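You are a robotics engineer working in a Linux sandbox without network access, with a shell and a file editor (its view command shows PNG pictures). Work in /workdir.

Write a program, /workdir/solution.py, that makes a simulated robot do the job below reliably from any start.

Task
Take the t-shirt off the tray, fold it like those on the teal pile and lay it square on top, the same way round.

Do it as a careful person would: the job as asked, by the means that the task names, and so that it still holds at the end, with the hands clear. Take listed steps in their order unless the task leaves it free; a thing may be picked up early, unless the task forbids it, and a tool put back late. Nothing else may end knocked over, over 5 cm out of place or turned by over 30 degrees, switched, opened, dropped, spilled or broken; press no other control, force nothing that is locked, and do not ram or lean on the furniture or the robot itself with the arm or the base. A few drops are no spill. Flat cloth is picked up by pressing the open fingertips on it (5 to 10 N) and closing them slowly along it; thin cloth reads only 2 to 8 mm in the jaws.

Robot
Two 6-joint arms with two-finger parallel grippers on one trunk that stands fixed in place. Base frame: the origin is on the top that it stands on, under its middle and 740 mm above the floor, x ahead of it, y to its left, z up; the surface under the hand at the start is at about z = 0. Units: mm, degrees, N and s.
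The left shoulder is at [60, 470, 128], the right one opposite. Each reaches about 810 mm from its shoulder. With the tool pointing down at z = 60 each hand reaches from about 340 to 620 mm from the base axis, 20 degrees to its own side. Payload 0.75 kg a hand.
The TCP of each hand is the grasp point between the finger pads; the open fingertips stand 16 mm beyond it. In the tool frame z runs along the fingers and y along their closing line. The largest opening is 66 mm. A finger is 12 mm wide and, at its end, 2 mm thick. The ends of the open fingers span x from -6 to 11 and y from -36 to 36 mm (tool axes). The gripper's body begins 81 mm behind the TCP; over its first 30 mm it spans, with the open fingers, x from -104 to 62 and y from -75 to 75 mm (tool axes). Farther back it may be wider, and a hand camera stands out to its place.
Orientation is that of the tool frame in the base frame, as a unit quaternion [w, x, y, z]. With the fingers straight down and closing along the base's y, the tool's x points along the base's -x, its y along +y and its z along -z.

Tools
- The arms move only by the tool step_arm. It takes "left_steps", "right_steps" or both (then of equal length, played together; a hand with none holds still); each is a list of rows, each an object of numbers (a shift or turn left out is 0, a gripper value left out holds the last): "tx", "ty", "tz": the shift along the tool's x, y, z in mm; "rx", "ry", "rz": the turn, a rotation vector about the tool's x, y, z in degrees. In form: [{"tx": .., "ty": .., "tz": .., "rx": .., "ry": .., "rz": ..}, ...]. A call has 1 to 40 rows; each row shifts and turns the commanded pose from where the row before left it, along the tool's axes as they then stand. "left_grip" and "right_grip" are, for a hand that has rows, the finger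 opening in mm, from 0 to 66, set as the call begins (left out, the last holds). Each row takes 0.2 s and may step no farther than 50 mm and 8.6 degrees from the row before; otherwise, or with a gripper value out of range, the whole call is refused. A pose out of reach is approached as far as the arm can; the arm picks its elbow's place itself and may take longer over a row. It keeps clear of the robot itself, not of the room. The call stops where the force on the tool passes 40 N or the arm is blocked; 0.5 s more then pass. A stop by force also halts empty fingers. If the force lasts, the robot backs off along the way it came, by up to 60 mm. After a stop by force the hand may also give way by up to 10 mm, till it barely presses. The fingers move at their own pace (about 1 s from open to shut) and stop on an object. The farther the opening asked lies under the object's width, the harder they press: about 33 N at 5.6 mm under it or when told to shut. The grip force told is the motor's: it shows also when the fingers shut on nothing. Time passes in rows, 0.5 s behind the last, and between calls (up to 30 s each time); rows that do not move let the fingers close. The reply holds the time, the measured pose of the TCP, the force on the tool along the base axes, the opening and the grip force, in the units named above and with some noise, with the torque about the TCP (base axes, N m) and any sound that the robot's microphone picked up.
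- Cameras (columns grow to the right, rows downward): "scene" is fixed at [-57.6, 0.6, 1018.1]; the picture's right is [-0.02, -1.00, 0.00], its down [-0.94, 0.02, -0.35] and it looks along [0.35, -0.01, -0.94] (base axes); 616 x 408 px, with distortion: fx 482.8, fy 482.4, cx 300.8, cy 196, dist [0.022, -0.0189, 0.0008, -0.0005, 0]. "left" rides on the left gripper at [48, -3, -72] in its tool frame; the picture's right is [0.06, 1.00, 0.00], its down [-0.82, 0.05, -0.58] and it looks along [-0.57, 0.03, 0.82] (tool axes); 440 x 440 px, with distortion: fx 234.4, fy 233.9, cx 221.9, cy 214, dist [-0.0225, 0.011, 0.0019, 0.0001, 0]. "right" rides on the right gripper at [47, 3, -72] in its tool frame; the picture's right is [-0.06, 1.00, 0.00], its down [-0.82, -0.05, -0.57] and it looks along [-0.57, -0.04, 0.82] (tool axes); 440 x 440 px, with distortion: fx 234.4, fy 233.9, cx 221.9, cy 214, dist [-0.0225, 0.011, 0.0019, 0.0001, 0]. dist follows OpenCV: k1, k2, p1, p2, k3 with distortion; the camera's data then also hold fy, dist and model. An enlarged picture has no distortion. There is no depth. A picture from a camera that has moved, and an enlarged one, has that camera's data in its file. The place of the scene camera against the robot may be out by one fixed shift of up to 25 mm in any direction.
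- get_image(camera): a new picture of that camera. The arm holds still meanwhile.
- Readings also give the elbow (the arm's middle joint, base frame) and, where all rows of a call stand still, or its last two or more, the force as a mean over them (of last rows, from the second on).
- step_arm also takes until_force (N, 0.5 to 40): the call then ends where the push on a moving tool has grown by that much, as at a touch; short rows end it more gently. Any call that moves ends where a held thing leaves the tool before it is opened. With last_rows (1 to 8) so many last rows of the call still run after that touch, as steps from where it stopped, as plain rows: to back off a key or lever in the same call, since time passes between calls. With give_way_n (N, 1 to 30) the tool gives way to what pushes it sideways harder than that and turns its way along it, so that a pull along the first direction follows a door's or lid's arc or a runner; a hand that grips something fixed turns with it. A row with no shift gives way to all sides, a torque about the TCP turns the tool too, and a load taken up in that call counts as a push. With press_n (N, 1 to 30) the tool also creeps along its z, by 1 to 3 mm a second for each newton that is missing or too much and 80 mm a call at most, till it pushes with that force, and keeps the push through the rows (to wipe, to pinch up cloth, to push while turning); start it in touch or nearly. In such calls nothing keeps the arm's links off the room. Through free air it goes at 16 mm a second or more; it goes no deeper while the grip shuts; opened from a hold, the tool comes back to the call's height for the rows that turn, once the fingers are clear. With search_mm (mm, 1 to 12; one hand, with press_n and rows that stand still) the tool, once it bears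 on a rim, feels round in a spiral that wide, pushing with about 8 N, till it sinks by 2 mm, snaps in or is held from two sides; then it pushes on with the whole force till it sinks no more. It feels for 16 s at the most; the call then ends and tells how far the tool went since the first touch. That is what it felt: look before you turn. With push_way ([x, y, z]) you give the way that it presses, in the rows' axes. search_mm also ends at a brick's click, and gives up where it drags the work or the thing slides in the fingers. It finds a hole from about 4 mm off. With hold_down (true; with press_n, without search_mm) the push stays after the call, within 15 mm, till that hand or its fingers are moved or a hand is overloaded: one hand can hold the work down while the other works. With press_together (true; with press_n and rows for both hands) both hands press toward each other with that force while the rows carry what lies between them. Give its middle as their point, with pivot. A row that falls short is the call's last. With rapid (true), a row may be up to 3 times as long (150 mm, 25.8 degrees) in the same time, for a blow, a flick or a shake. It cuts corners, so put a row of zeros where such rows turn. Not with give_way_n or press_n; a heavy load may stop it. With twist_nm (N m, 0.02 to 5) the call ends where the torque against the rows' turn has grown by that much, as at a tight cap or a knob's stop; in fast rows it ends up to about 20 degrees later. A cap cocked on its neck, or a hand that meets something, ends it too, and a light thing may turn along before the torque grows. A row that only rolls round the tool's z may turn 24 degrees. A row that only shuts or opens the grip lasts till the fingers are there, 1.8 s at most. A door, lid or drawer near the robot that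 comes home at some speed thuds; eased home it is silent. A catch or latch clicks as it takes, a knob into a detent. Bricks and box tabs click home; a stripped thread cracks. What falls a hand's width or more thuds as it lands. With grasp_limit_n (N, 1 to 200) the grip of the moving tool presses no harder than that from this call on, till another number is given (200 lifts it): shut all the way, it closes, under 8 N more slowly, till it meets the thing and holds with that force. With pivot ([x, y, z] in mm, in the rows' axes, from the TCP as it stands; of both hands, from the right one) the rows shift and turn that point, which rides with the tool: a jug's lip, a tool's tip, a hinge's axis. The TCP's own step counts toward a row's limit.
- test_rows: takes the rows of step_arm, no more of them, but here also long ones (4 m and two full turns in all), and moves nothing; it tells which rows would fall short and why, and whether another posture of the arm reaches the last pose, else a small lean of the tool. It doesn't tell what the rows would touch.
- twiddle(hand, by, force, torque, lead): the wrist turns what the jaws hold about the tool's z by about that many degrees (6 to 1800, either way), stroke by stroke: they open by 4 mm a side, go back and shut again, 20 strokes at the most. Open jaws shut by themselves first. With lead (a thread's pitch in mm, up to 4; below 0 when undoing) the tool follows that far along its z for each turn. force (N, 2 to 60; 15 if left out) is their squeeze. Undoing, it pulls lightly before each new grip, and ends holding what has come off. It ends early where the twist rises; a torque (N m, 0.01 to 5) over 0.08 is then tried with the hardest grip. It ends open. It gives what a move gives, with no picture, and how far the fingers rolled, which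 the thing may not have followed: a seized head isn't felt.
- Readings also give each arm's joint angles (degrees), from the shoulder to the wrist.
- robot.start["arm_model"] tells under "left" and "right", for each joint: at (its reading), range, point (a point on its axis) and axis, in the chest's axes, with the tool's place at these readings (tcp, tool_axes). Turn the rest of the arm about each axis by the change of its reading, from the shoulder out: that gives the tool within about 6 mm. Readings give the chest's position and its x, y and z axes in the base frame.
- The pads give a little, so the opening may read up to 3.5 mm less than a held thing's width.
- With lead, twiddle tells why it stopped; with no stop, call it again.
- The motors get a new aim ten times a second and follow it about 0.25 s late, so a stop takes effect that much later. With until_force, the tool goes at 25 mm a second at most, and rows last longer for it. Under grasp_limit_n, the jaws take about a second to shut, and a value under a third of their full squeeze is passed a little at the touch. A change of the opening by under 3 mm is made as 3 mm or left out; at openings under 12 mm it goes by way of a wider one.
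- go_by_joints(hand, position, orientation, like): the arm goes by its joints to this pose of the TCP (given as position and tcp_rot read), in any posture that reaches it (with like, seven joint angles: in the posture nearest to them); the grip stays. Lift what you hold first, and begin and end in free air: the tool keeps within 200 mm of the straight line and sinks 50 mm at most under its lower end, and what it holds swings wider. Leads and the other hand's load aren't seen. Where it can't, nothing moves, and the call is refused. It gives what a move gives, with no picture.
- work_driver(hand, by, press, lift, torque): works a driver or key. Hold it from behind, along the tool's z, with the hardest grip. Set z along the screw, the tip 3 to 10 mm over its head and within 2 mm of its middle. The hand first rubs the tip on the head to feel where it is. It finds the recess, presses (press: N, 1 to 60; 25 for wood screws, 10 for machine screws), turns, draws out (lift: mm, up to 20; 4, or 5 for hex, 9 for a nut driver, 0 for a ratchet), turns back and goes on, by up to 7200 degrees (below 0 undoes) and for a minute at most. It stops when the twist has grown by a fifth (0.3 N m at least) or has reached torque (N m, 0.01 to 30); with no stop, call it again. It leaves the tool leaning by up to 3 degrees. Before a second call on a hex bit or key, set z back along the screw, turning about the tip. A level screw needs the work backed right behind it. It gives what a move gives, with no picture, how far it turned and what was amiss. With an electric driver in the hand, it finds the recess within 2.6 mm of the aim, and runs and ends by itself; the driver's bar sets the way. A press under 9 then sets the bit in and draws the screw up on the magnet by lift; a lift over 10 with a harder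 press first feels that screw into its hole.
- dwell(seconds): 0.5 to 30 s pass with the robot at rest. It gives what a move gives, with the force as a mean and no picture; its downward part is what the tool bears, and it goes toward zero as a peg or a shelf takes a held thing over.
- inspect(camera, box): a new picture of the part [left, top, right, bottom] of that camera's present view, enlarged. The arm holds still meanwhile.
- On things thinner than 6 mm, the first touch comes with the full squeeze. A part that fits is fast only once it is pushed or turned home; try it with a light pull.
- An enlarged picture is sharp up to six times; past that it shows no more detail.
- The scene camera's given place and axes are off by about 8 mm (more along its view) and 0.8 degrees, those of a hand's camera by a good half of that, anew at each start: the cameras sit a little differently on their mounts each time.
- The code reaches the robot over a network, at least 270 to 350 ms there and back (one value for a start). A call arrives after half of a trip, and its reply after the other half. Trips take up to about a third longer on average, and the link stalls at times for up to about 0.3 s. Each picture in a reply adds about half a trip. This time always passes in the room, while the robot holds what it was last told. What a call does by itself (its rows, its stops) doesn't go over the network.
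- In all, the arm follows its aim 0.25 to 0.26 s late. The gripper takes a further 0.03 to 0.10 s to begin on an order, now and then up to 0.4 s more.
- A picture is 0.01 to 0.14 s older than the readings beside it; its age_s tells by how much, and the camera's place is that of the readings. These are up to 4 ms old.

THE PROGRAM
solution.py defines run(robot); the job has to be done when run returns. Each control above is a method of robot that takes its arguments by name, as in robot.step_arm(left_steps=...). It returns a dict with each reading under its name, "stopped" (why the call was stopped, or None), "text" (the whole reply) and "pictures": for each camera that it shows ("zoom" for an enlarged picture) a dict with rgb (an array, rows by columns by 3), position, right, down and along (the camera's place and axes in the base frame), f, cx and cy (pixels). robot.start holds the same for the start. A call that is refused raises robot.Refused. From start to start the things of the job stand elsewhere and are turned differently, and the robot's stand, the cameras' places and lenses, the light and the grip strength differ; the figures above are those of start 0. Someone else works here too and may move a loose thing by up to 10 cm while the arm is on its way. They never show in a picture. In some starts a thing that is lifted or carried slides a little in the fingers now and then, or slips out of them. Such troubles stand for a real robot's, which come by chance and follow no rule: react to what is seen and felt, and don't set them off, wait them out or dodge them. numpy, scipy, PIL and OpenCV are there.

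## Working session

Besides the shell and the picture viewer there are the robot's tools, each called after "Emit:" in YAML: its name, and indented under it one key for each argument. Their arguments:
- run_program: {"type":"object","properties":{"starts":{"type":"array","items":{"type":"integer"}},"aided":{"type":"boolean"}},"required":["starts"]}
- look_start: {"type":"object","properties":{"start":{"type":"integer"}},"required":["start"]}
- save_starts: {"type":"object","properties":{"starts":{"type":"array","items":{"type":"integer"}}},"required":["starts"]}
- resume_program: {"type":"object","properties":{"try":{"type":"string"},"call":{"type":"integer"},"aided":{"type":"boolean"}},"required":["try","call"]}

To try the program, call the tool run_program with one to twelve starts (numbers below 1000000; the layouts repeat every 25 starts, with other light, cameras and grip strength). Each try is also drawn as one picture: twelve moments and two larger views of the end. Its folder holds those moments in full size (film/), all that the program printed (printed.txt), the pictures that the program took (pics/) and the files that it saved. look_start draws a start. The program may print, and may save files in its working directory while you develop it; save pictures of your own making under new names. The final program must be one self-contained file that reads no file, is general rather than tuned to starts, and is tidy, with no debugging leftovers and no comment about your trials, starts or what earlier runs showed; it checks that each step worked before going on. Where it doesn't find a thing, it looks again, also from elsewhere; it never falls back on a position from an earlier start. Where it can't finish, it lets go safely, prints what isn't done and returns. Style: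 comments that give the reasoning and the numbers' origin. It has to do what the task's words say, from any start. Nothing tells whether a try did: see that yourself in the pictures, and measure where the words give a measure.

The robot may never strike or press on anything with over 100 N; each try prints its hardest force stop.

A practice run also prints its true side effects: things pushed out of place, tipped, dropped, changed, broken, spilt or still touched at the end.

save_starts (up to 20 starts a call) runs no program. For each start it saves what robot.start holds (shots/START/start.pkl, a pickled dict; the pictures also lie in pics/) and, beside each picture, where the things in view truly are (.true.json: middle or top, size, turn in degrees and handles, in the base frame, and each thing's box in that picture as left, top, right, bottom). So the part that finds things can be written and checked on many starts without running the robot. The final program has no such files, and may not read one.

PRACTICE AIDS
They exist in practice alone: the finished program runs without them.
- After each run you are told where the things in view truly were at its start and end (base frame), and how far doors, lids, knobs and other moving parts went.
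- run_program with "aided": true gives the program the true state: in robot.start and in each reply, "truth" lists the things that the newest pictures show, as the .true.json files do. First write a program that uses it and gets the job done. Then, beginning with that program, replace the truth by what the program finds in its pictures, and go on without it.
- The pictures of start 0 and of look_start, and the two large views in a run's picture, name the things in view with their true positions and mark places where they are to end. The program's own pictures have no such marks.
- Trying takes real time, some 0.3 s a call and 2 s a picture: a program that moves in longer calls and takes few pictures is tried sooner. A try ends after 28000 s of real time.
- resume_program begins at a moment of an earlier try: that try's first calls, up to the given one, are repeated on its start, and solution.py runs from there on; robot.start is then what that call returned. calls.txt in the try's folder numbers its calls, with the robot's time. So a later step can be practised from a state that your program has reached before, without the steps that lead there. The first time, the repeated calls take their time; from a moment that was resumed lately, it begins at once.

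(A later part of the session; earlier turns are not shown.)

```bash
cd /workdir; cat dev/base.py
```

```text
import cv2
import numpy as np
from scipy import ndimage
from scipy.optimize import least_squares, minimize
from scipy.spatial.transform import Rotation

HANDS = ("left", "right")
SIDE = {"left": 1.0, "right": -1.0}
OTHER = {"left": "right", "right": "left"}
UP = np.array([0.0, 0.0, 1.0])
SHOULDER = {"left": np.array([60.0, 470.0, 128.0]), "right": np.array([60.0, -470.0, 128.0])}
UPPER_ARM, FOREARM, WRIST_TO_TCP = 306.0, 300.0, 200.0
TIP = np.array([2.5, 0.0, 16.0])


def note(*what):
    pass


def show(name, view, *marks, **more):
    pass


class Trouble(Exception):
    """A step did not work; the caller lets go, looks again and retries."""


def unit(v):
    v = np.asarray(v, float)
    return v / max(np.linalg.norm(v), 1e-9)


def dist(a, b):
    return float(np.linalg.norm(np.asarray(a, float) - b))


def heading(v):
    return float(np.degrees(np.arctan2(v[1], v[0])))


def way(angle):
    return np.array([np.cos(np.radians(angle)), np.sin(np.radians(angle))])


def wrap(angle, period=360.0):
    return (angle + period / 2) % period - period / 2


def at(xy, z):
    return np.array([xy[0], xy[1], z], float)


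def turn(vector):
    return Rotation.from_rotvec(vector).as_matrix()


def tool(yaw, tilt=0.0, forward=0.0):
    rot = turn(UP * np.radians(yaw)) @ turn([0, -np.radians(tilt), 0]) @ np.diag([-1.0, 1.0, -1.0])
    return turn([0, -np.radians(forward), 0]) @ rot


def bearing(hand, point):
    return heading(np.asarray(point, float)[:2] - SHOULDER[hand][:2])


def posture(hand, tcp, rot):
    wrist = tcp - WRIST_TO_TCP * rot[:, 2]
    span = wrist - SHOULDER[hand]
    stretch = np.linalg.norm(span)
    out = unit(span * [1, 1, 0])
    d = min(stretch, UPPER_ARM + FOREARM - 0.1)
    rise = np.arctan2(span[2], span @ out) + np.arccos((UPPER_ARM**2 + d * d - FOREARM**2) / (2 * UPPER_ARM * d))
    elbow = SHOULDER[hand] + UPPER_ARM * (np.cos(rise) * out + np.sin(rise) * UP)
    fore, across = unit(wrist - elbow), np.cross(UP, out)
    axes = [(SHOULDER[hand], UP), (SHOULDER[hand], across), (elbow, across),
            (wrist, fore), (wrist, unit(np.cross(fore, rot[:, 2]))), (wrist, rot[:, 2])]
    return stretch, np.degrees(np.arccos(np.clip(fore @ rot[:, 2], -1, 1))), axes


def offset_pose(hand, tcp, rot, offsets):
    axes = posture(hand, tcp, rot)[2]
    shift = sum(o * np.cross(axis, tcp - point) for o, (point, axis) in zip(offsets, axes))
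    return tcp + shift, turn(sum(o * axis for o, (_, axis) in zip(offsets, axes))) @ rot


def reaches(hand, tip, rot):
    stretch, bend, _ = posture(hand, tip - rot @ TIP, rot)
    return stretch < 588 and bend < 118


def leaned(hand, tip, rot):
    if reaches(hand, tip, rot):
        return rot
    axis = -np.cross(UP, unit((tip - SHOULDER[hand]) * [1, 1, 0]))
    for lean in np.arange(2.0, 100.0, 2.0):
        if reaches(hand, tip, turn(axis * np.radians(lean)) @ rot):
            lean = next(a for a in np.arange(lean - 1.75, lean + 0.1, 0.25)
                        if reaches(hand, tip, turn(axis * np.radians(a)) @ rot))
            return turn(axis * np.radians(lean)) @ rot
    raise Trouble(f"the {hand} hand can't reach {np.round(tip)}")


def pinch_pose(hand, xy, yaw, least_tilt=0.0, hover=70.0):
    """Level fingertips, closing across yaw (or as near to that as the reach allows)."""
    out = bearing(hand, xy)
    off = wrap(yaw - out, 180)
    for share in np.linspace(1, 0, 11):
        for tilt in np.arange(least_tilt, 43, 3.0):
            rot = tool(out + off * share, tilt)
            if reaches(hand, at(xy, hover), rot):
                return rot
    return None


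def project(cam, points):
    p = np.asarray(points, float) - cam["position"]
    depth = np.maximum(p @ cam["along"], 1.0)
    x, y = p @ cam["right"] / depth, p @ cam["down"] / depth
    if "dist" in cam:
        k1, k2, p1, p2, k3 = cam["dist"]
        r2 = np.minimum(x * x + y * y, 4.0)
        g = 1 + k1 * r2 + k2 * r2**2 + k3 * r2**3
        x, y = x * g + 2 * p1 * x * y + p2 * (r2 + 2 * x * x), y * g + p1 * (r2 + 2 * y * y) + 2 * p2 * x * y
    return np.stack([cam["f"] * x + cam["cx"], cam.get("fy", cam["f"]) * y + cam["cy"]], -1)


def shifted(cam, error):
    rot = turn(error[3:6])
    return dict(cam, position=cam["position"] + error[:3], **{k: rot @ cam[k] for k in ("right", "down", "along")})


def fingertip_pixel(cam, tcp, rot):
    image = cv2.GaussianBlur(cam["rgb"], (0, 0), 1.0).astype(float)
    high, low = image.max(2), image.min(2)
    dark = (high < 0.5 * np.percentile(high, 75)) & (high - low < 0.38 * high + 3)
    dark = largest(ndimage.binary_opening(dark, np.ones((3, 3))))
    if dark.sum() < 500:
        return None
    pixels = np.argwhere(dark)[:, ::-1].astype(float)
    along = pixels @ unit(project(cam, tcp + 16 * rot[:, 2]) - project(cam, tcp - 20 * rot[:, 2]))
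    return pixels[along > along.max() - 2].mean(0)


def largest(mask):
    labels, count = ndimage.label(mask)
    if count == 0:
        return mask
    return labels == 1 + np.argmax(np.bincount(labels.ravel())[1:])


class View:
    """Pictures redrawn from straight above on a level plane, one pixel a millimetre."""

    def __init__(self, cams, z, xs, ys):
        self.cams, self.x0, self.y0 = cams, xs[1], ys[1]
        self.x, self.y = np.meshgrid(np.arange(xs[1], xs[0], -1.0), np.arange(ys[1], ys[0], -1.0), indexing="ij")
        grid = np.stack([self.x, self.y, np.full_like(self.x, z)], -1)
        self.rgb = np.zeros(grid.shape, np.float32)
        self.seen = np.zeros(self.x.shape, bool)
        for cam in cams:
            uv = project(cam, grid).astype(np.float32)
            rows, cols = cam["rgb"].shape[:2]
            new = (uv[..., 0] > 1) & (uv[..., 0] < cols - 2) & (uv[..., 1] > 1) & (uv[..., 1] < rows - 2) & ~self.seen
            self.rgb[new] = cv2.remap(cam["rgb"], uv[..., 0], uv[..., 1], cv2.INTER_LINEAR)[new] * cam.get("gain", 1)
            self.seen |= new
        self.classify()

    def classify(self):
        self.soft = cv2.GaussianBlur(self.rgb, (0, 0), 1.2) + 0.01
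        r, g, b = np.moveaxis(self.soft, 2, 0)
        self.teal = (g > 1.25 * r) & (b > 1.15 * r) & self.seen

    def hidden_side(self):
        """The side on which cloth runs out of the pictures, if it does."""
        cut = self.y[self.teal & ndimage.binary_dilation(~self.seen, iterations=3)]
        if np.sum(cut > -120) > 30 or self.teal.sum() < 5000:
            return "left"
        return "right" if len(cut) > 30 else None

    def grain(self):
        """Fine pattern of the picture, with its contrast evened out."""
        def blur(image, sigma):
            return cv2.GaussianBlur(image * self.seen, (0, 0), sigma) / (cv2.GaussianBlur(self.seen * 1.0, (0, 0), sigma) + 1e-6)

        light = np.log(self.rgb[..., 0].astype(float) + 5)
        detail = blur(light, 2.5) - blur(light, 12)
        return self.seen * detail / np.sqrt(blur(detail**2, 25) + 1e-5)

    def xy(self, pixels):
        pixels = np.asarray(pixels, float)
        return np.stack([self.x0 - pixels[..., 1], self.y0 - pixels[..., 0]], -1)

    def px(self, xy):
        xy = np.asarray(xy, float)
        return np.stack([self.y0 - xy[..., 1], self.x0 - xy[..., 0]], -1)

    def points(self, mask):
        return np.stack([self.x[mask], self.y[mask]], -1)

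    def outline(self, mask):
        found = cv2.findContours(mask.astype(np.uint8), cv2.RETR_EXTERNAL, cv2.CHAIN_APPROX_NONE)[0]
        return self.xy(max(found, key=len)[:, 0])


def aligned(cam, scene):
    """A hand camera's picture, turned until the table in it falls on the table in the scene picture."""
    area = (-100, 660), (cam["position"][1] - 520, cam["position"][1] + 520)
    own, known = View([cam], 0, *area), View([scene], 0, *area)
    shared = ndimage.binary_erosion(own.seen & known.seen, iterations=8) & (known.x > 40) & (known.x < 535)
    if shared.sum() < 8000:
        return cam
    every = slice(None, None, shared.sum() // 3000)
    points = known.points(shared)[every]
    rays, target, grain = np.c_[points, np.zeros(len(points))] - cam["position"], known.grain()[shared][every], own.grain()

    def mismatch(degrees):
        back = rays @ turn(np.radians(degrees))
        pixels = own.px(cam["position"][:2] - back[:, :2] * cam["position"][2] / back[:, 2:])
        return 0.002 * np.sum(np.square(degrees)) - np.mean(target * ndimage.map_coordinates(grain, pixels.T[::-1], order=1))

    steps = np.arange(-6, 6.1, 0.6)
    guess = np.array(min(((a, b, c) for a in steps for b in steps for c in steps[2:-2:2]), key=mismatch))
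    fit = minimize(mismatch, guess, method="Nelder-Mead", options={"initial_simplex": guess + 0.4 * np.eye(4, 3), "xatol": 0.02})
    note("aligned", fit.x, round(-fit.fun, 2), shared.sum())
    gain = np.median(known.rgb[shared]) / np.median(own.rgb[shared])
    return dict(shifted(cam, np.r_[0, 0, 0, np.radians(fit.x)]) if fit.fun < -0.2 else cam, gain=gain)


class Rig:
    def __init__(self, robot):
        self.robot = robot
        self.now = robot.start
        self.scene = robot.start["pictures"]["scene"]
        self.scene_error = np.zeros(6)
        self.offsets = {h: np.zeros(6) for h in HANDS}
        self.aim, self.goal = {}, {}
        for hand in HANDS:
            self.adopt(hand)

    def call(self, name, **arguments):
        try:
            reply = getattr(self.robot, name)(**arguments)
        except self.robot.Refused as refusal:
            raise Trouble(str(refusal)) from refusal
        if "left_position" in reply:
            self.now = reply
        return reply

    def read(self, hand):
        w, x, y, z = self.now[hand + "_tcp_rot"]
        return np.array(self.now[hand + "_position"], float), Rotation.from_quat([x, y, z, w]).as_matrix()

    def where(self, hand):
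        tcp, rot = offset_pose(hand, *self.read(hand), self.offsets[hand])
        return tcp + rot @ TIP, rot

    def adopt(self, hand):
        self.aim[hand], self.goal[hand] = self.read(hand), self.where(hand)

    def tip(self, hand):
        return self.goal[hand][0].copy()

    def gap(self, hand):
        return self.now[hand + "_finger_gap"]

    def plan(self, legs, step):
        hands = [h for h in HANDS if any(h in leg for leg in legs)]
        last, paths = dict(self.goal), {h: [] for h in hands}
        for leg in legs:
            ends = {}
            for h in hands:
                tip, rot = leg.get(h, last[h])
                ends[h] = np.array(tip, float), last[h][1] if rot is None else rot

            def poses(share):
                found = {}
                for h in hands:
                    (p, rot), (q, end) = last[h], ends[h]
                    tip = p + (q - p) * share
                    rot = leaned(h, tip, rot @ turn(Rotation.from_matrix(rot.T @ end).as_rotvec() * share))
                    found[h] = offset_pose(h, tip - rot @ TIP, rot, -self.offsets[h])
                return found

            def cost(a, b):
                return max(max(dist(a[h][0], b[h][0]) / leg.get("step", step),
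                               Rotation.from_matrix(a[h][1].T @ b[h][1]).magnitude() / np.radians(7.5)) for h in hands)

            shares = np.linspace(0, 1, 21)
            samples = [poses(s) for s in shares]
            spent = np.cumsum([0] + [cost(a, b) + 1e-6 for a, b in zip(samples, samples[1:])])
            count = max(leg.get("rows", 1), int(np.ceil(spent[-1] - 1e-3)))
            for share in np.interp(np.linspace(0, spent[-1], count + 1)[1:], spent, shares):
                for h, pose in poses(share).items():
                    paths[h].append(pose)
            last.update(ends)
        return paths, last

    def move(self, *legs, grip=None, step=45.0, **options):
        legs = ({h: self.goal[h] for h in grip or ()} | legs[0],) + legs[1:] if legs else ({h: self.goal[h] for h in grip},)
        paths, ends = self.plan(legs, step)
        rows = {h: [] for h in paths}
        aim = dict(self.aim)
        for poses in zip(*paths.values()):
            parts = max(int(np.ceil(max(dist(aim[h][0], p) / 49.5, Rotation.from_matrix(aim[h][1].T @ r).magnitude()
                                        / np.radians(8.5), 0.1))) for h, (p, r) in zip(paths, poses))
            for h, (p, r) in zip(paths, poses):
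                here, rot = aim[h]
                spin = Rotation.from_matrix(rot.T @ r).as_rotvec() / parts
                for _ in range(parts):
                    values = np.r_[rot.T @ (p - here) / parts, np.degrees(spin)]
                    rows[h].append(dict(zip(("tx", "ty", "tz", "rx", "ry", "rz"), map(float, values))))
                    rot = rot @ turn(spin)
                aim[h] = p, r
        for first in range(0, len(next(iter(rows.values()))), 40):
            reply = self.call("step_arm", **{h + "_steps": r[first:first + 40] for h, r in rows.items()},
                              **{h + "_grip": float(g) for h, g in (grip or {}).items()}, **options)
            if reply["stopped"] or "out of reach" in reply["text"]:
                for h in paths:
                    self.adopt(h)
                raise Trouble(reply["stopped"] or "an arm fell short of its way")
        self.aim, self.goal = aim, ends

    def park(self, hands=HANDS, **options):
        self.move({h: (at(self.tip(h), max(self.tip(h)[2], 130)), None) for h in hands},
                  {h: ([300, SIDE[h] * 540, 240], tool(0)) for h in hands}, **options)

    def zoom(self, points):
        uv = project(shifted(self.scene, self.scene_error), points)
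        size = self.scene["rgb"].shape[1::-1]
        low, high = np.clip(uv.min(0), 0, size), np.clip(uv.max(0), 0, size)
        if (high - low).min() < 20:
            return None
        return self.call("inspect", camera="scene", box=[int(v) for v in (*low, *high)])["pictures"]["zoom"]

    def hand_picture(self, hand):
        cam = self.call("get_image", camera=hand)["pictures"][hand]
        tcp, rot = self.read(hand)
        clear = int(project(cam, tcp + rot @ TIP)[1]) - 24
        true_tcp, true_rot = offset_pose(hand, tcp, rot, self.offsets[hand])
        fix = true_rot @ rot.T
        return dict(cam, rgb=cam["rgb"][:clear], position=true_tcp + fix @ (cam["position"] - tcp),
                    **{k: fix @ cam[k] for k in ("right", "down", "along")})

    def lookout(self, hand, y):
        scene = shifted(self.call("get_image", camera="scene")["pictures"]["scene"], self.scene_error)
        cams = []
        for x, tilt in ((170, 0), (215, 14), (290, 24)):
            self.move({hand: ([x, y, 325], tool(0, tilt))}, {"rows": 2}, grip={hand: 66})
            cams.append(aligned(self.hand_picture(hand), scene))
        self.park([hand])
        return cams

    def look(self, xs=(-20, 640), ys=(-400, 470), z=4.0, tiles=1, spare=HANDS):
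        cuts = np.linspace(*ys, tiles + 1)
        cams = [self.zoom([[x, y, z] for x in xs for y in part]) for part in zip(cuts, cuts[1:])]
        view = View([shifted(cam, self.scene_error) for cam in cams if cam], z, xs, ys)
        hidden = view.hidden_side()
        if hidden in spare:
            view = View(view.cams + self.lookout(hidden, SIDE[hidden] * 210), z, xs, ys)
        elif spare and view.teal.sum() < 5000:
            view = View(view.cams + self.lookout(spare[0], SIDE[spare[0]] * 40), z, xs, ys)
        return view

    def in_view(self, point):
        uv = project(self.scene, point)
        return bool(np.all(uv > 22) and np.all(uv < np.array(self.scene["rgb"].shape[1::-1]) - 22))

    def calibrate(self):
        seen = []
        for i, h in enumerate(HANDS):
            for x, y, z, tilt, yaw in ((400, 300, 40, 45, 90), (330, 150, 40, 45, 100), (230, 180, 40, 45, 110), (430, 120, 90, 70, 90),
                                       (440, 300, 100, 70, 90), (330, 250, 200, 70, 90)):
                spots = [np.array([x, SIDE[h] * v, z if h == "left" and v >= 120 else max(z, 150)]) for v in range(y, -60, -30)]
                spot = next(filter(self.in_view, spots), None)
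                if spot is None:
                    continue
                self.move({h: (at(self.tip(h), max(self.tip(h)[2], spot[2])), None)},
                          {h: (spot, tool(-SIDE[h] * yaw, tilt))}, {"rows": 1}, grip={h: 0})
                tcp, rot = self.read(h)
                tip = tcp + rot @ TIP
                cam = self.zoom([tip + [a, b, 0] for a in (-60, 60) for b in (-60, 60)])
                pixel = fingertip_pixel(cam, tcp, rot) if cam else None
                if pixel is not None:
                    lever = np.array([np.cross(axis, tip - point) for point, axis in posture(h, tcp, rot)[2]]).T
                    seen.append((i, cam, tip, lever, pixel))
            self.park([h], grip={h: 50})

        def misses(e):
            return np.array([(project(shifted(cam, e), tip + lever @ e[6 + 6 * i:12 + 6 * i]) - pixel)
                             * dist(tip, cam["position"]) / cam["f"] for i, cam, tip, lever, pixel in seen])

        spread = np.r_[[15.0] * 3, np.radians([0.6] * 3 + [0.5, 0.5, 0.5, 2, 2, 2] * 2)]
        while True:
            if len(seen) < 5:
                raise Trouble("the scene camera does not see the fingertips")
            fit = least_squares(lambda e: np.r_[misses(e).ravel(), e / spread], np.zeros(18), x_scale=spread, loss="soft_l1", f_scale=2.0)
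            left_over = np.hypot(*misses(fit.x).T)
            if left_over.max() < 4:
                break
            del seen[np.argmax(left_over)]
        self.scene_error, self.offsets = fit.x[:6], {"left": fit.x[6:12], "right": fit.x[12:]}
        note("calibration", np.hypot(*misses(fit.x).T).round(1))
        for h in HANDS:
            self.goal[h] = self.where(h)
```

```bash
cd /workdir; cat dev/shape.py
```

```text
from base import *
from scipy.spatial import cKDTree

LENGTH, HALF = 503.0, 175.0
HALF_OUTLINE = [(13, 0, "collar"), (11, 30, "collar"), (0, 58, "collar"), (14, 77, "shoulder"), (53, 175, "sleeve"), (112, 268, "sleeve"),
                (215, 207, "sleeve"), (206, 180, "armpit"), (270, 179, "waist"), (LENGTH - 130, 176, "hip"), (LENGTH, 174, "hem"), (LENGTH, 0, None)]


def pattern():
    rows = []
    for (u0, v0, name), (u1, v1, _) in zip(HALF_OUTLINE, HALF_OUTLINE[1:]):
        a, b = np.array([u0, v0]), np.array([u1, v1])
        count = round(dist(a, b) / 8)
        du, dv = unit(b - a)
        for share in (np.arange(count) + 0.5) / count:
            for side in (1, -1):
                rows.append(((a + (b - a) * share) * [1, side], np.array([-dv, du * side]), name, side))
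    return [np.array(column) for column in zip(*rows)]


POINTS, NORMALS, PARTS, SIDES = pattern()


class Frame:
    def __init__(self, origin, angle):
        self.origin, self.angle = np.asarray(origin, float), angle
        self.axes = np.array([way(angle), way(angle + 90)])

    def xy(self, *uv):
        return self.origin + np.asarray(uv if len(uv) == 2 else uv[0], float) @ self.axes

    def uv(self, xy):
        return (np.asarray(xy, float) - self.origin) @ self.axes.T


def stray(uv, margin):
    """Share of an outline that lies beside or beyond the hem end of the pattern."""
    u, v = uv[..., 0], np.abs(uv[..., 1])
    return np.mean((u > LENGTH + margin) | (u > LENGTH - 150) & (v > HALF + margin), -1)


class Outline:
    def __init__(self, view, mask):
        raw = view.outline(mask)
        self.points = ndimage.gaussian_filter1d(raw, 2, axis=0, mode="wrap")
        tangent = ndimage.gaussian_filter1d(raw, 4, axis=0, order=1, mode="wrap")
        normals = tangent[:, ::-1] * [1, -1] / np.maximum(np.linalg.norm(tangent, axis=1, keepdims=True), 1e-6)
        self.normals = normals * np.sign(np.sum(normals * (raw - raw.mean(0))))
        self.tree = cKDTree(self.points)

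    def hem_corner(self, leg=155):
        """Outward direction and place of a square corner whose straight legs are too long for a sleeve's."""
        length = np.r_[0, np.cumsum(np.linalg.norm(np.diff(self.points, axis=0), axis=1))]
        here = np.arange(0, length[-1], 3.0)
        offsets = np.linspace(15, leg, 15)
        index = np.searchsorted(length, (here[:, None, None] + np.array([offsets, -offsets])) % length[-1])
        legs, corner = self.points[index] @ [1, 1j], np.searchsorted(length, here)
        chords = legs[..., -1] - legs[..., 0]
        chords /= np.maximum(np.abs(chords), 1e-6)
        bow = np.abs(((legs - legs[..., :1]) / (chords[..., None] + 1e-9)).imag).max((1, 2))
        skew = np.abs(90 - np.abs(np.angle(chords[:, 0] * chords[:, 1].conj(), deg=True)))
        outward = -np.c_[chords.sum(1).real, chords.sum(1).imag]
        good = (bow < 9) & (skew < 22) & (np.sum(outward * self.normals[corner], 1) > 0) & (outward[:, 0] > 0.3)
        if not good.any():
            return None
        best = np.argmin(np.where(good, bow, np.inf))
        note("corner", bow[best].round(1), skew[best].round(1))
        return self.points[corner[best]], unit(outward[best])

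    def agreement(self, points, normals, width):
        gaps, nearest = self.tree.query(points, distance_upper_bound=3 * width)
        nearest = np.minimum(nearest, len(self.points) - 1)
        facing = np.sum(normals * self.normals[nearest], -1)
        return np.exp(-0.5 * (gaps / width) ** 2) * np.clip((facing - 0.8) / 0.15, 0, 1), nearest

    def fit(self, parts, width=8.0, side=None):
        chosen = np.isin(PARTS, parts) & ((SIDES == side) | (side is None))
        points, normals = POINTS[chosen], NORMALS[chosen]
        z, n = points @ [1, 1j], normals @ [1, 1j]
        anchors = np.linspace(0, len(z) - 1, 14).astype(int)
        spin = (self.normals[::4] @ [1, 1j])[:, None] / n[anchors]
        shift = ((self.points[::4] @ [1, 1j])[:, None] - spin * z[anchors]).ravel()
        spin = spin.ravel()

        def plane(c):
            return np.stack([c.real, c.imag], -1)

        some = slice(None, None, 3)
        scores = self.agreement(plane(spin[:, None] * z[some] + shift[:, None]), plane(spin[:, None] * n[some]), 1.5 * width)[0].mean(1)
        scores -= (side is None) * 3 * stray(plane(((self.points[::12] @ [1, 1j]) - shift[:, None]) / spin[:, None]), 25)
        best = None
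        for k in np.argsort(-scores)[:40]:
            frame = Frame(plane(shift[k]), np.degrees(np.angle(spin[k])))
            for w in width * np.array([2, 2, 1.5, 1.5, 1, 1, 1]):
                placed = frame.xy(points)
                weight, nearest = self.agreement(placed, normals @ frame.axes, w)
                across, arm = self.normals[nearest], placed - placed.mean(0)
                rows = np.c_[across, (arm[:, 0] * across[:, 1] - arm[:, 1] * across[:, 0]) / 100]
                miss = np.sum((self.points[nearest] - placed) * across, 1)
                step = np.linalg.solve(rows.T @ (rows * weight[:, None]) + 0.2 * np.eye(3), rows.T @ (miss * weight))
                centre = placed.mean(0)
                frame = Frame(centre + step[:2] + turn(UP * step[2] / 100)[:2, :2] @ (frame.origin - centre),
                              frame.angle + np.degrees(step[2] / 100))
            frame.side = side
            frame.score = (self.agreement(frame.xy(points), normals @ frame.axes, width)[0].mean()
                           - (side is None) * 3 * stray(frame.uv(self.points), 15))
            if best is None or frame.score > best.score:
                best = frame
        return best


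SLEEVE = ("shoulder", "sleeve", "armpit")
BOTTOM = ("hip", "hem")
```

```bash
cd /workdir; sed -n 1,420p dev/job.py
```

```text
from shape import *

V = {}
MIDDLE = -55.0
PILE_LENGTH, PILE_WIDTH, PILE_TOP = 244.0, 215.0, 41.0
TRAY_ASIDE = Frame([365, -490], 0)


def pair(x, y, z, half, tilt=25.0, forward=0.0, yaw=90.0, **more):
    return {h: ([x, y + SIDE[h] * half, z], tool(-SIDE[h] * yaw, tilt, forward)) for h in HANDS} | more


def spread(x, z, half=240.0, forward=0.0):
    return pair(x, 0, z, half, 0, forward, 65)


def free_of_pole(hand, xy):
    own_side = SIDE[hand] * xy[1]
    return np.array([np.clip(xy[0], 98 if own_side < -20 else 88 if own_side < 130 else 50, 512), xy[1]])


def rectangle(view, mask):
    box = view.xy(cv2.boxPoints(cv2.minAreaRect(view.px(view.outline(mask)).astype(np.float32))))
    a, b = sorted((box[1] - box[0], box[2] - box[1]), key=lambda edge: abs(edge[1]))
    frame = Frame(box.mean(0), wrap(heading(a), 180))
    frame.size, frame.box = np.linalg.norm([a, b], axis=1), box
    return frame


def solid(mask):
    mask = ndimage.binary_fill_holes(largest(ndimage.binary_closing(ndimage.binary_opening(mask, np.ones((3, 3))), np.ones((5, 5)))))
    if mask.sum() < 3000:
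        raise Trouble("no teal cloth in sight")
    return mask


def footprint(cams, top, beyond):
    area = (90, 560), (beyond, 840)
    high, low = View(cams, top - 8, *area), View(cams, 8, *area)
    mask = solid(high.teal & low.teal)
    found = rectangle(high, mask)
    found.points = high.outline(mask)
    show("footprint", high, lines=[found.box], mask=mask)
    note("footprint", found.origin, round(found.angle, 1), found.size)
    return found


def printed(view, mask):
    inner = ndimage.binary_erosion(mask, iterations=8)
    return inner & (view.soft[..., 0] > 0.8 * view.soft[..., 1]) & (view.soft[..., 0] > 1.8 * np.median(view.soft[mask][:, 0]))


def inside(view, mask, point, margin):
    depth = ndimage.distance_transform_edt(mask)
    points = view.points(depth >= min(margin, depth.max()))
    return points[np.argmin(np.linalg.norm(points - point, axis=1))]


def far_end(view, mask, direction):
    points = view.points(mask)
    along = points @ direction
    end = points[along > along.max() - 4]
    end = end[np.argmin(np.linalg.norm(end - end.mean(0), axis=1))]
    inward = unit(points[np.linalg.norm(points - end, axis=1) < 45].mean(0) - end)
    return end + 16 * inward, heading(inward)


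def extent(uv, axis, where, band=8):
    """Least and greatest value along one axis, in a band across the other."""
    values = uv[np.abs(uv[:, 1 - axis] - where) < band, axis]
    if not len(values):
        raise Trouble("the shirt is not where it should lie")
    return np.array([values.min(), values.max()])


def measure_laid(points):
    """Frame of a shirt that lies with its collar away from the robot, with the measures that tell how flat it is."""
    xs = np.arange(140, 331, 10)
    slope, y = np.polyfit(xs, [extent(points, 1, x, 2).mean() for x in xs], 1)
    shirt = Frame([560, y + slope * 560], heading([-1, -slope]))
    uv = shirt.uv(points)
    shoulders = [np.mean([extent(uv, 0, s * v, 2)[0] - np.interp(v, [77, 175], [14, 53]) for v in (100, 120, 140)]) for s in (1, -1)]
    shirt = Frame(shirt.xy(np.mean(shoulders), 0), shirt.angle)
    uv = shirt.uv(points)
    shirt.hem = np.array([extent(uv, 0, v)[1] for v in (-140, 0, 140)])
    shirt.width = min(np.ptp(extent(uv, 1, u)) for u in (250, 300, 350, 400, 440))
    shirt.sleeve = min(extent(uv, 1, 115, 55) * [-1, 1])
    shirt.skew = abs(shoulders[0] - shoulders[1])
    note("laid", shirt.origin, round(shirt.angle, 1), shirt.hem, round(shirt.width), round(shirt.sleeve), round(shirt.skew))
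    return shirt


def ready_to_fold(shirt, slack):
    in_place = abs(wrap(shirt.angle - 180)) < 5 and abs(shirt.origin[0] - 557) < 18 and abs(shirt.origin[1] - MIDDLE) < 35
    return (in_place and shirt.hem.min() > 455 - slack and np.ptp(shirt.hem) < 22 + slack
            and shirt.width > 336 - slack and shirt.sleeve > 205 - slack and shirt.skew < 13 + slack)


def find_print(view, frame):
    """Middle of the logo in the given frame, the slant of the lettering beyond it, and the distance between the two."""
    ink = printed(view, solid(view.teal))
    yellow = view.soft[..., 2] < 0.7 * view.soft[..., 0]
    logo = frame.uv(view.points(ink & largest(ndimage.binary_dilation(ink, iterations=3) & ~yellow)))
    letters = frame.uv(view.points(ink & yellow))
    if len(logo) < 1000 or len(letters) < 200:
        raise Trouble("the print does not show")
    slant = -np.degrees(np.arctan(np.polyfit(letters[:, 1], letters[:, 0], 1)[0]))
    return logo.mean(0), slant, letters[:, 0].mean() - logo[:, 0].mean()


class Job(Rig):
    pile = pile_home = tray = tray_home = None
    pile_out = unsettled = stacked = False

    def cloth(self, view):
        uv = np.abs(self.pile.uv(np.stack([view.x, view.y], -1)))
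        return solid(view.teal & ((uv[..., 0] > PILE_LENGTH / 2 + 40) | (uv[..., 1] > PILE_WIDTH / 2 + 15)))

    def press(self, hands, force, shift=None, rows=6, toward=None, **more):
        if toward is not None:
            more["push_way"] = (self.aim[hands[0]][1].T @ toward).tolist()
        self.move({h: (self.tip(h) + (0 if shift is None else at(shift, 0)), None) for h in hands} | {"rows": rows}, press_n=force, **more)

    def touch(self, hands, force, **more):
        for rows in (8, 5, 5, 5, 5, 5):
            before = {h: self.read(h)[0] for h in hands}
            self.press(hands, force, rows=rows, **more)
            if all(dist(self.read(h)[0], before[h]) < 5 or self.now[h + "_contact_force"][2] > 7 for h in hands):
                return

    def shut(self, hands, force):
        self.press(hands, force, grip={h: 0 for h in hands})
        for h in hands:
            self.adopt(h)
        self.check(hands)

    def holds(self, hand):
        return 0.7 < self.gap(hand) < 24

    def check(self, hands=HANDS):
        if not all(map(self.holds, hands)):
            raise Trouble("nothing in the fingers")

    def approach(self, poses, opening, floor=0.0, hover=75.0):
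        self.move({h: (at(self.tip(h), max(self.tip(h)[2], hover)), None) for h in poses},
                  {h: (at(xy, hover), rot) for h, (xy, rot) in poses.items()},
                  {h: (at(xy, floor + 16) - 8 * rot[:, 2] * [1, 1, 0], rot) for h, (xy, rot) in poses.items()} | {"step": 20},
                  grip={h: opening for h in poses})

    def pinch(self, spots, opening=44, floor=0.0, tilt=0.0, hover=75.0):
        poses = {h: (free_of_pole(h, xy), pinch_pose(h, xy, yaw, tilt)) for h, (xy, yaw) in spots.items()}
        if any(rot is None for _, rot in poses.values()):
            raise Trouble("the cloth is out of reach")
        self.approach(poses, opening, floor, hover)
        self.touch(list(spots), 5)
        self.shut(list(spots), 5)

    def release(self, hands=HANDS, opening=40):
        self.move({"rows": 2}, grip={h: opening for h in hands})

    def clear_hands(self):
        holding = [h for h in HANDS if self.holds(h)]
        empty = [h for h in HANDS if h not in holding]
        if empty:
            self.release(empty)
            self.park(empty)
        if not holding:
            return
        z = max(self.tip(h)[2] for h in holding)
        if z > 90 and len(holding) == 2:
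            half = np.clip(dist(self.tip("left"), self.tip("right")) / 2 - 15, 75, 200)
            self.move(pair(400, MIDDLE, z, half), pair(200, MIDDLE, 70, half))
        elif z > 90:
            self.drop(*holding, z)
        self.release(holding)
        self.park(holding)

    def drop(self, hand, z):
        y = -110 if self.pile_out else 90
        rot = tool(-SIDE[hand] * 50)
        self.move({hand: (at(self.tip(hand), max(z, 420)), None)}, {hand: ([420, y, 380], rot)}, {hand: ([420, y, 300], rot)},
                  {hand: ([150, y if self.pile_out else y + 70, 60], rot)})

    def retry(self, tries, step, *arguments):
        for attempt in range(tries):
            try:
                if self.unsettled:
                    self.clear_hands()
                    self.unsettled = False
                self.attempt = attempt
                return step(*arguments)
            except (Trouble, ValueError) as trouble:
                note("TROUBLE", step.__name__, trouble)
                self.unsettled = True
                if attempt == tries - 1:
                    raise

    def find_tray(self):
        view = self.look((20, 560), (-560, 160), z=20, spare=())
        r, g, b = np.moveaxis(view.soft, 2, 0)
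        wood = np.median(view.soft[(r > 1.25 * b) & view.seen], 0)
        grey = (b / r > 1.22 * wood[2] / wood[0]) & (b > 0.9 * wood[2]) & view.seen & ~view.teal
        mask = largest(ndimage.binary_opening(ndimage.binary_fill_holes(grey) & (view.x < 515), np.ones((9, 9))))
        if mask.sum() < 60000:
            raise Trouble("the tray is not in sight")
        self.tray = rectangle(view, mask)
        show("tray", view, lines=[self.tray.box])
        note("tray", self.tray.origin, round(self.tray.angle, 1), self.tray.size)
        if np.all(np.abs(self.tray.uv(view.points(view.teal))) < self.tray.size / 2, 1).sum() > 4000:
            raise Trouble("the shirt is still on the tray")

    def slide_tray(self, goal):
        def rim(frame, z):
            return at(frame.xy(0, 3 - self.tray_home.size[1] / 2), z), tool(frame.angle)

        start = self.tray
        self.move({"right": rim(start, 90)}, {"right": rim(start, 12), "step": 25}, grip={"right": 40})
        try:
            self.move(grip={"right": 0})
            self.check(["right"])
            corner = [Frame([TRAY_ASIDE.origin[0], self.tray_home.origin[1] - 40], 0)] if TRAY_ASIDE in (start, goal) else []
            self.move(*[{"right": rim(stop, 15)} for stop in corner + [goal]], step=30)
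            self.tray = goal
        finally:
            self.move(grip={"right": 30})
            self.park(["right"])

    def clear_tray(self):
        self.find_tray()
        self.tray_home = self.tray_home or self.tray
        self.slide_tray(TRAY_ASIDE)

    def return_tray(self):
        if self.tray is TRAY_ASIDE:
            self.slide_tray(self.tray_home)
        self.find_tray()
        if dist(self.tray.origin, self.tray_home.origin) > 20 or abs(self.tray.angle - self.tray_home.angle) > 8:
            self.slide_tray(self.tray_home)
            raise Trouble("the tray is not back in its place")

    def unload_tray(self):
        self.lift_heap(25)
        self.find_tray()

    def lift_heap(self, floor):
        view = self.look()
        mask = self.cloth(view)
        centre = inside(view, mask, view.points(mask).mean(0) - [15, 0], 25)
        show("heap", view, centre)
        self.carry_off(centre, floor)

    def carry_off(self, spot, floor):
        hand = "left" if spot[1] > 100 else "right"
        self.pinch({hand: (spot, -SIDE[hand] * 50)}, opening=60, floor=floor, hover=130)
        self.drop(hand, 0)
        self.check([hand])
        self.release([hand], 50)
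        self.park([hand])

    def draw_out(self, spot):
        rot = tool(-50)
        y = 130 if self.in_view([320, 200, 0]) else 50
        for _ in range(3):
            self.pinch({"left": spot})
            self.move({"left": (at(self.tip("left"), 150), None)}, {"left": ([320, y, 560], rot)}, {"rows": 2},
                      {"left": ([320, y - 30, 515], rot)}, {"left": ([320, y + 70, 405], rot)}, {"left": ([320, y + 270, 205], rot)})
            self.check(["left"])
            view = self.look(spare=["right"])
            spot = far_end(view, self.cloth(view), way(-90))
            show("line", view, spot[0])
            if spot[0][1] < y + 60 and pinch_pose("right", *spot) is not None:
                return spot
            self.move({"left": ([320, y + 150, 400], rot)}, {"left": ([320, -100, 400], rot)}, {"left": ([320, -100, 230], rot)},
                      {"left": ([320, 150, 50], rot)})
            self.release(["left"], 50)
            self.park(["left"])
            view, mask = self.find_shirt()
            spot = far_end(view, mask, way(-90))
            show("line", view, spot[0])
        raise Trouble("no corner of the shirt comes free")

    def shake_out(self, spot):
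        self.pinch({"right": self.draw_out(spot)})
        for _ in range(3):
            self.raise_hands()
            self.move(spread(420, 400), spread(430, 360), spread(170, 100, forward=20), pair(150, 0, 34, 240, 0, 35))
            self.check()
            held = {h: self.tip(h)[:2] for h in HANDS}
            view = self.look(spare=())
            if view.hidden_side() == "left":
                self.release(["left"], 50)
                view = self.look(spare=["left"])
            mask = self.cloth(view)
            hand, spot, grip = self.next_grip(view, mask, held)
            note("diag", hand, grip)
            show("diag", view, *([spot[0]] if spot else []))
            if hand is None:
                break
            self.release([hand], 50)
            self.pinch({h: (inside(view, mask, held[h], 12), 90) for h in HANDS if not self.holds(h)} | {hand: spot})
            if grip == "hem":
                return self.hang_by_hem(155)
            if grip == "sleeves":
                return self.hang_by_sleeves(240)
        self.release()
        self.park()
        return "shaken"

    def next_grip(self, view, mask, held):
        outline = Outline(view, mask)
        hem, corner = outline.fit(BOTTOM), outline.hem_corner()
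        sleeve = max((outline.fit(SLEEVE, side=s) for s in (1, -1)), key=lambda frame: frame.score)
        note("grip?", round(hem.score, 2), round(sleeve.score, 2), corner is not None)

        def tip_near(point, outward):
            return far_end(view, mask & (np.hypot(view.x - point[0], view.y - point[1]) < 70), outward)

        if hem.score > 0.66 and all(dist(hem.xy(LENGTH, s * HALF), xy) > 70 for s in (1, -1) for xy in held.values()):
            return None, None, None
        if sleeve.score > (0.8 if corner else 0.66):
            spot = tip_near(sleeve.xy(112, sleeve.side * 268), way(sleeve.angle + sleeve.side * 105))
            hand = "right" if sleeve.origin[1] < spot[0][1] else "left"
            hand, grip = (OTHER[hand], "sleeves") if dist(spot[0], held[hand]) > 375 else (hand, "diagonal")
            if pinch_pose(hand, *spot) is not None:
                return hand, spot, grip
        if corner:
            spot, hand = tip_near(*corner), max(HANDS, key=lambda h: dist(held[h], corner[0]))
            if pinch_pose(hand, *spot) is not None:
                return hand, spot, "hem"
        points = view.points(mask)
        loose = mask & (view.x > points[:, 0].max() - 130) & (np.abs(view.y) < 170)
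        ends = {h: far_end(view, loose, way(SIDE[h] * 42)) for h in HANDS}
        hand = min(HANDS, key=lambda h: np.sum(np.linalg.norm(points - ends[h][0] + 16 * way(ends[h][1]), axis=1) < 50)
                   + 1e4 * (ends[h][0][0] < points[:, 0].max() - 80))
        return hand, ends[hand], "sleeves"

    def hang_by_sleeves(self, half):
        self.raise_hands()
        self.move(*[spread(x, z, half) for x, z in ((250, 450), (125, 430), (125, 375), (210, 270), (440, 70), (505, 32))])
        self.release()
        self.park()
        return "sleeves"

    def lay_by_sleeves(self, view, mask):
        spots = {h: far_end(view, mask & (view.x > 380), way(SIDE[h] * 75)) for h in HANDS}
        self.pinch(spots)
        return self.hang_by_sleeves(min(240, dist(spots["left"][0], spots["right"][0]) / 2 - 8))

    def raise_hands(self):
        self.move({h: (at(self.tip(h), max(self.tip(h)[2], 105)), None) for h in HANDS})
        self.check()

    def lay_by_hem(self, view, mask, corners, angle):
        corners = [inside(view, mask, p, 13) for p in corners]
        crossed, half = corners[0][1] < corners[1][1] - 100, dist(*corners) / 2 + 4
        self.pinch({h: (p, angle + 90) for h, p in zip(HANDS, corners[::-1] if crossed else corners)}, opening=36, tilt=15)
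        if crossed:
            self.swap_hands(half)
        return self.hang_by_hem(half)

    def swap_hands(self, half):
        def crosswise(y, z):
            return {"left": ([305 - half, y, z], tool(-105, 25)), "right": ([305 + half, y, z], tool(60, 25))}

        self.raise_hands()
        self.move(pair(350, MIDDLE, 300, half), pair(380, MIDDLE, 500, half),
                  *[crosswise(y, z) for y, z in ((-130, 470), (-140, 340), (-50, 160), (40, 60), (80, 36))])
        self.check()
        self.release()
        self.park()
        view, mask = self.find_shirt()
        spots = {h: far_end(view, mask & (np.hypot(view.x - 305 - SIDE[h] * half, view.y - 80) < 80), way(90 - SIDE[h] * 45))[0] for h in HANDS}
        show("open", view, *spots.values())
        self.pinch({"left": (spots["left"], 0), "right": (spots["right"], 110)}, opening=40, tilt=15)

    def hang_by_hem(self, half):
        self.raise_hands()
        self.move(*[pair(x, MIDDLE, z, half) for x, z in ((350, 300), (380, 540), (530, 505), (555, 420), (480, 240))],
                  pair(330, MIDDLE, 85, half, forward=10), pair(134, MIDDLE, 42, half), pair(100, MIDDLE, 28, half, step=20))
        self.check()
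        self.release(opening=44)
        self.move(pair(88, MIDDLE, 70, half, step=20))
        self.park()
        return "hem"

    def flatten(self):
        done = ["hem"] if self.attempt else []
        for count in range(V.get("tries", 16)):
            try:
                view, mask = self.retry(1, self.find_shirt)
                face_up = printed(view, mask).sum() > 500
                note("flatten", done, mask.sum(), "print", printed(view, mask).sum())
                show("state", view)
                shirt = measure_laid(view.points(mask)) if done[-1:] == ["hem"] and mask.sum() > 135000 and not face_up else None
                if shirt and ready_to_fold(shirt, max(count - 4, 0)):
                    return shirt
                done.append(self.retry(1, self.spread_out, view, mask, shirt, face_up, done))
            except (Trouble, ValueError):
                done.append("missed")
        raise Trouble("the shirt would not lie flat")

    def find_shirt(self):
        view = self.look(tiles=2)
        return view, self.cloth(view)

    def spread_out(self, view, mask, shirt, face_up, done):
        if done[-2:] == ["missed"] * 2:
            self.lift_heap(0)
            return "moved"
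        stuck = done[-4:] == ["sleeves", "hem"] * 2 or done[-3:] == ["hem"] * 3 or (shirt and shirt.sleeve < 200)
        if shirt and not stuck:
            return self.lay_by_sleeves(view, mask)
        hem = Outline(view, mask).fit(BOTTOM)
        note("hem fit", round(hem.score, 2), round(hem.angle))
        if hem.score > 0.57:
            s = 1 if face_up else -1
            corners = [hem.xy(LENGTH - 15, s * SIDE[h] * (HALF - 20)) for h in HANDS]
            takers = HANDS[::-1] if corners[0][1] < corners[1][1] - 100 else HANDS
            if not stuck and all(pinch_pose(h, p, 0, 15) is not None and p[0] < 530 for h, p in zip(takers, corners)):
                return self.lay_by_hem(view, mask, corners, hem.angle)
```

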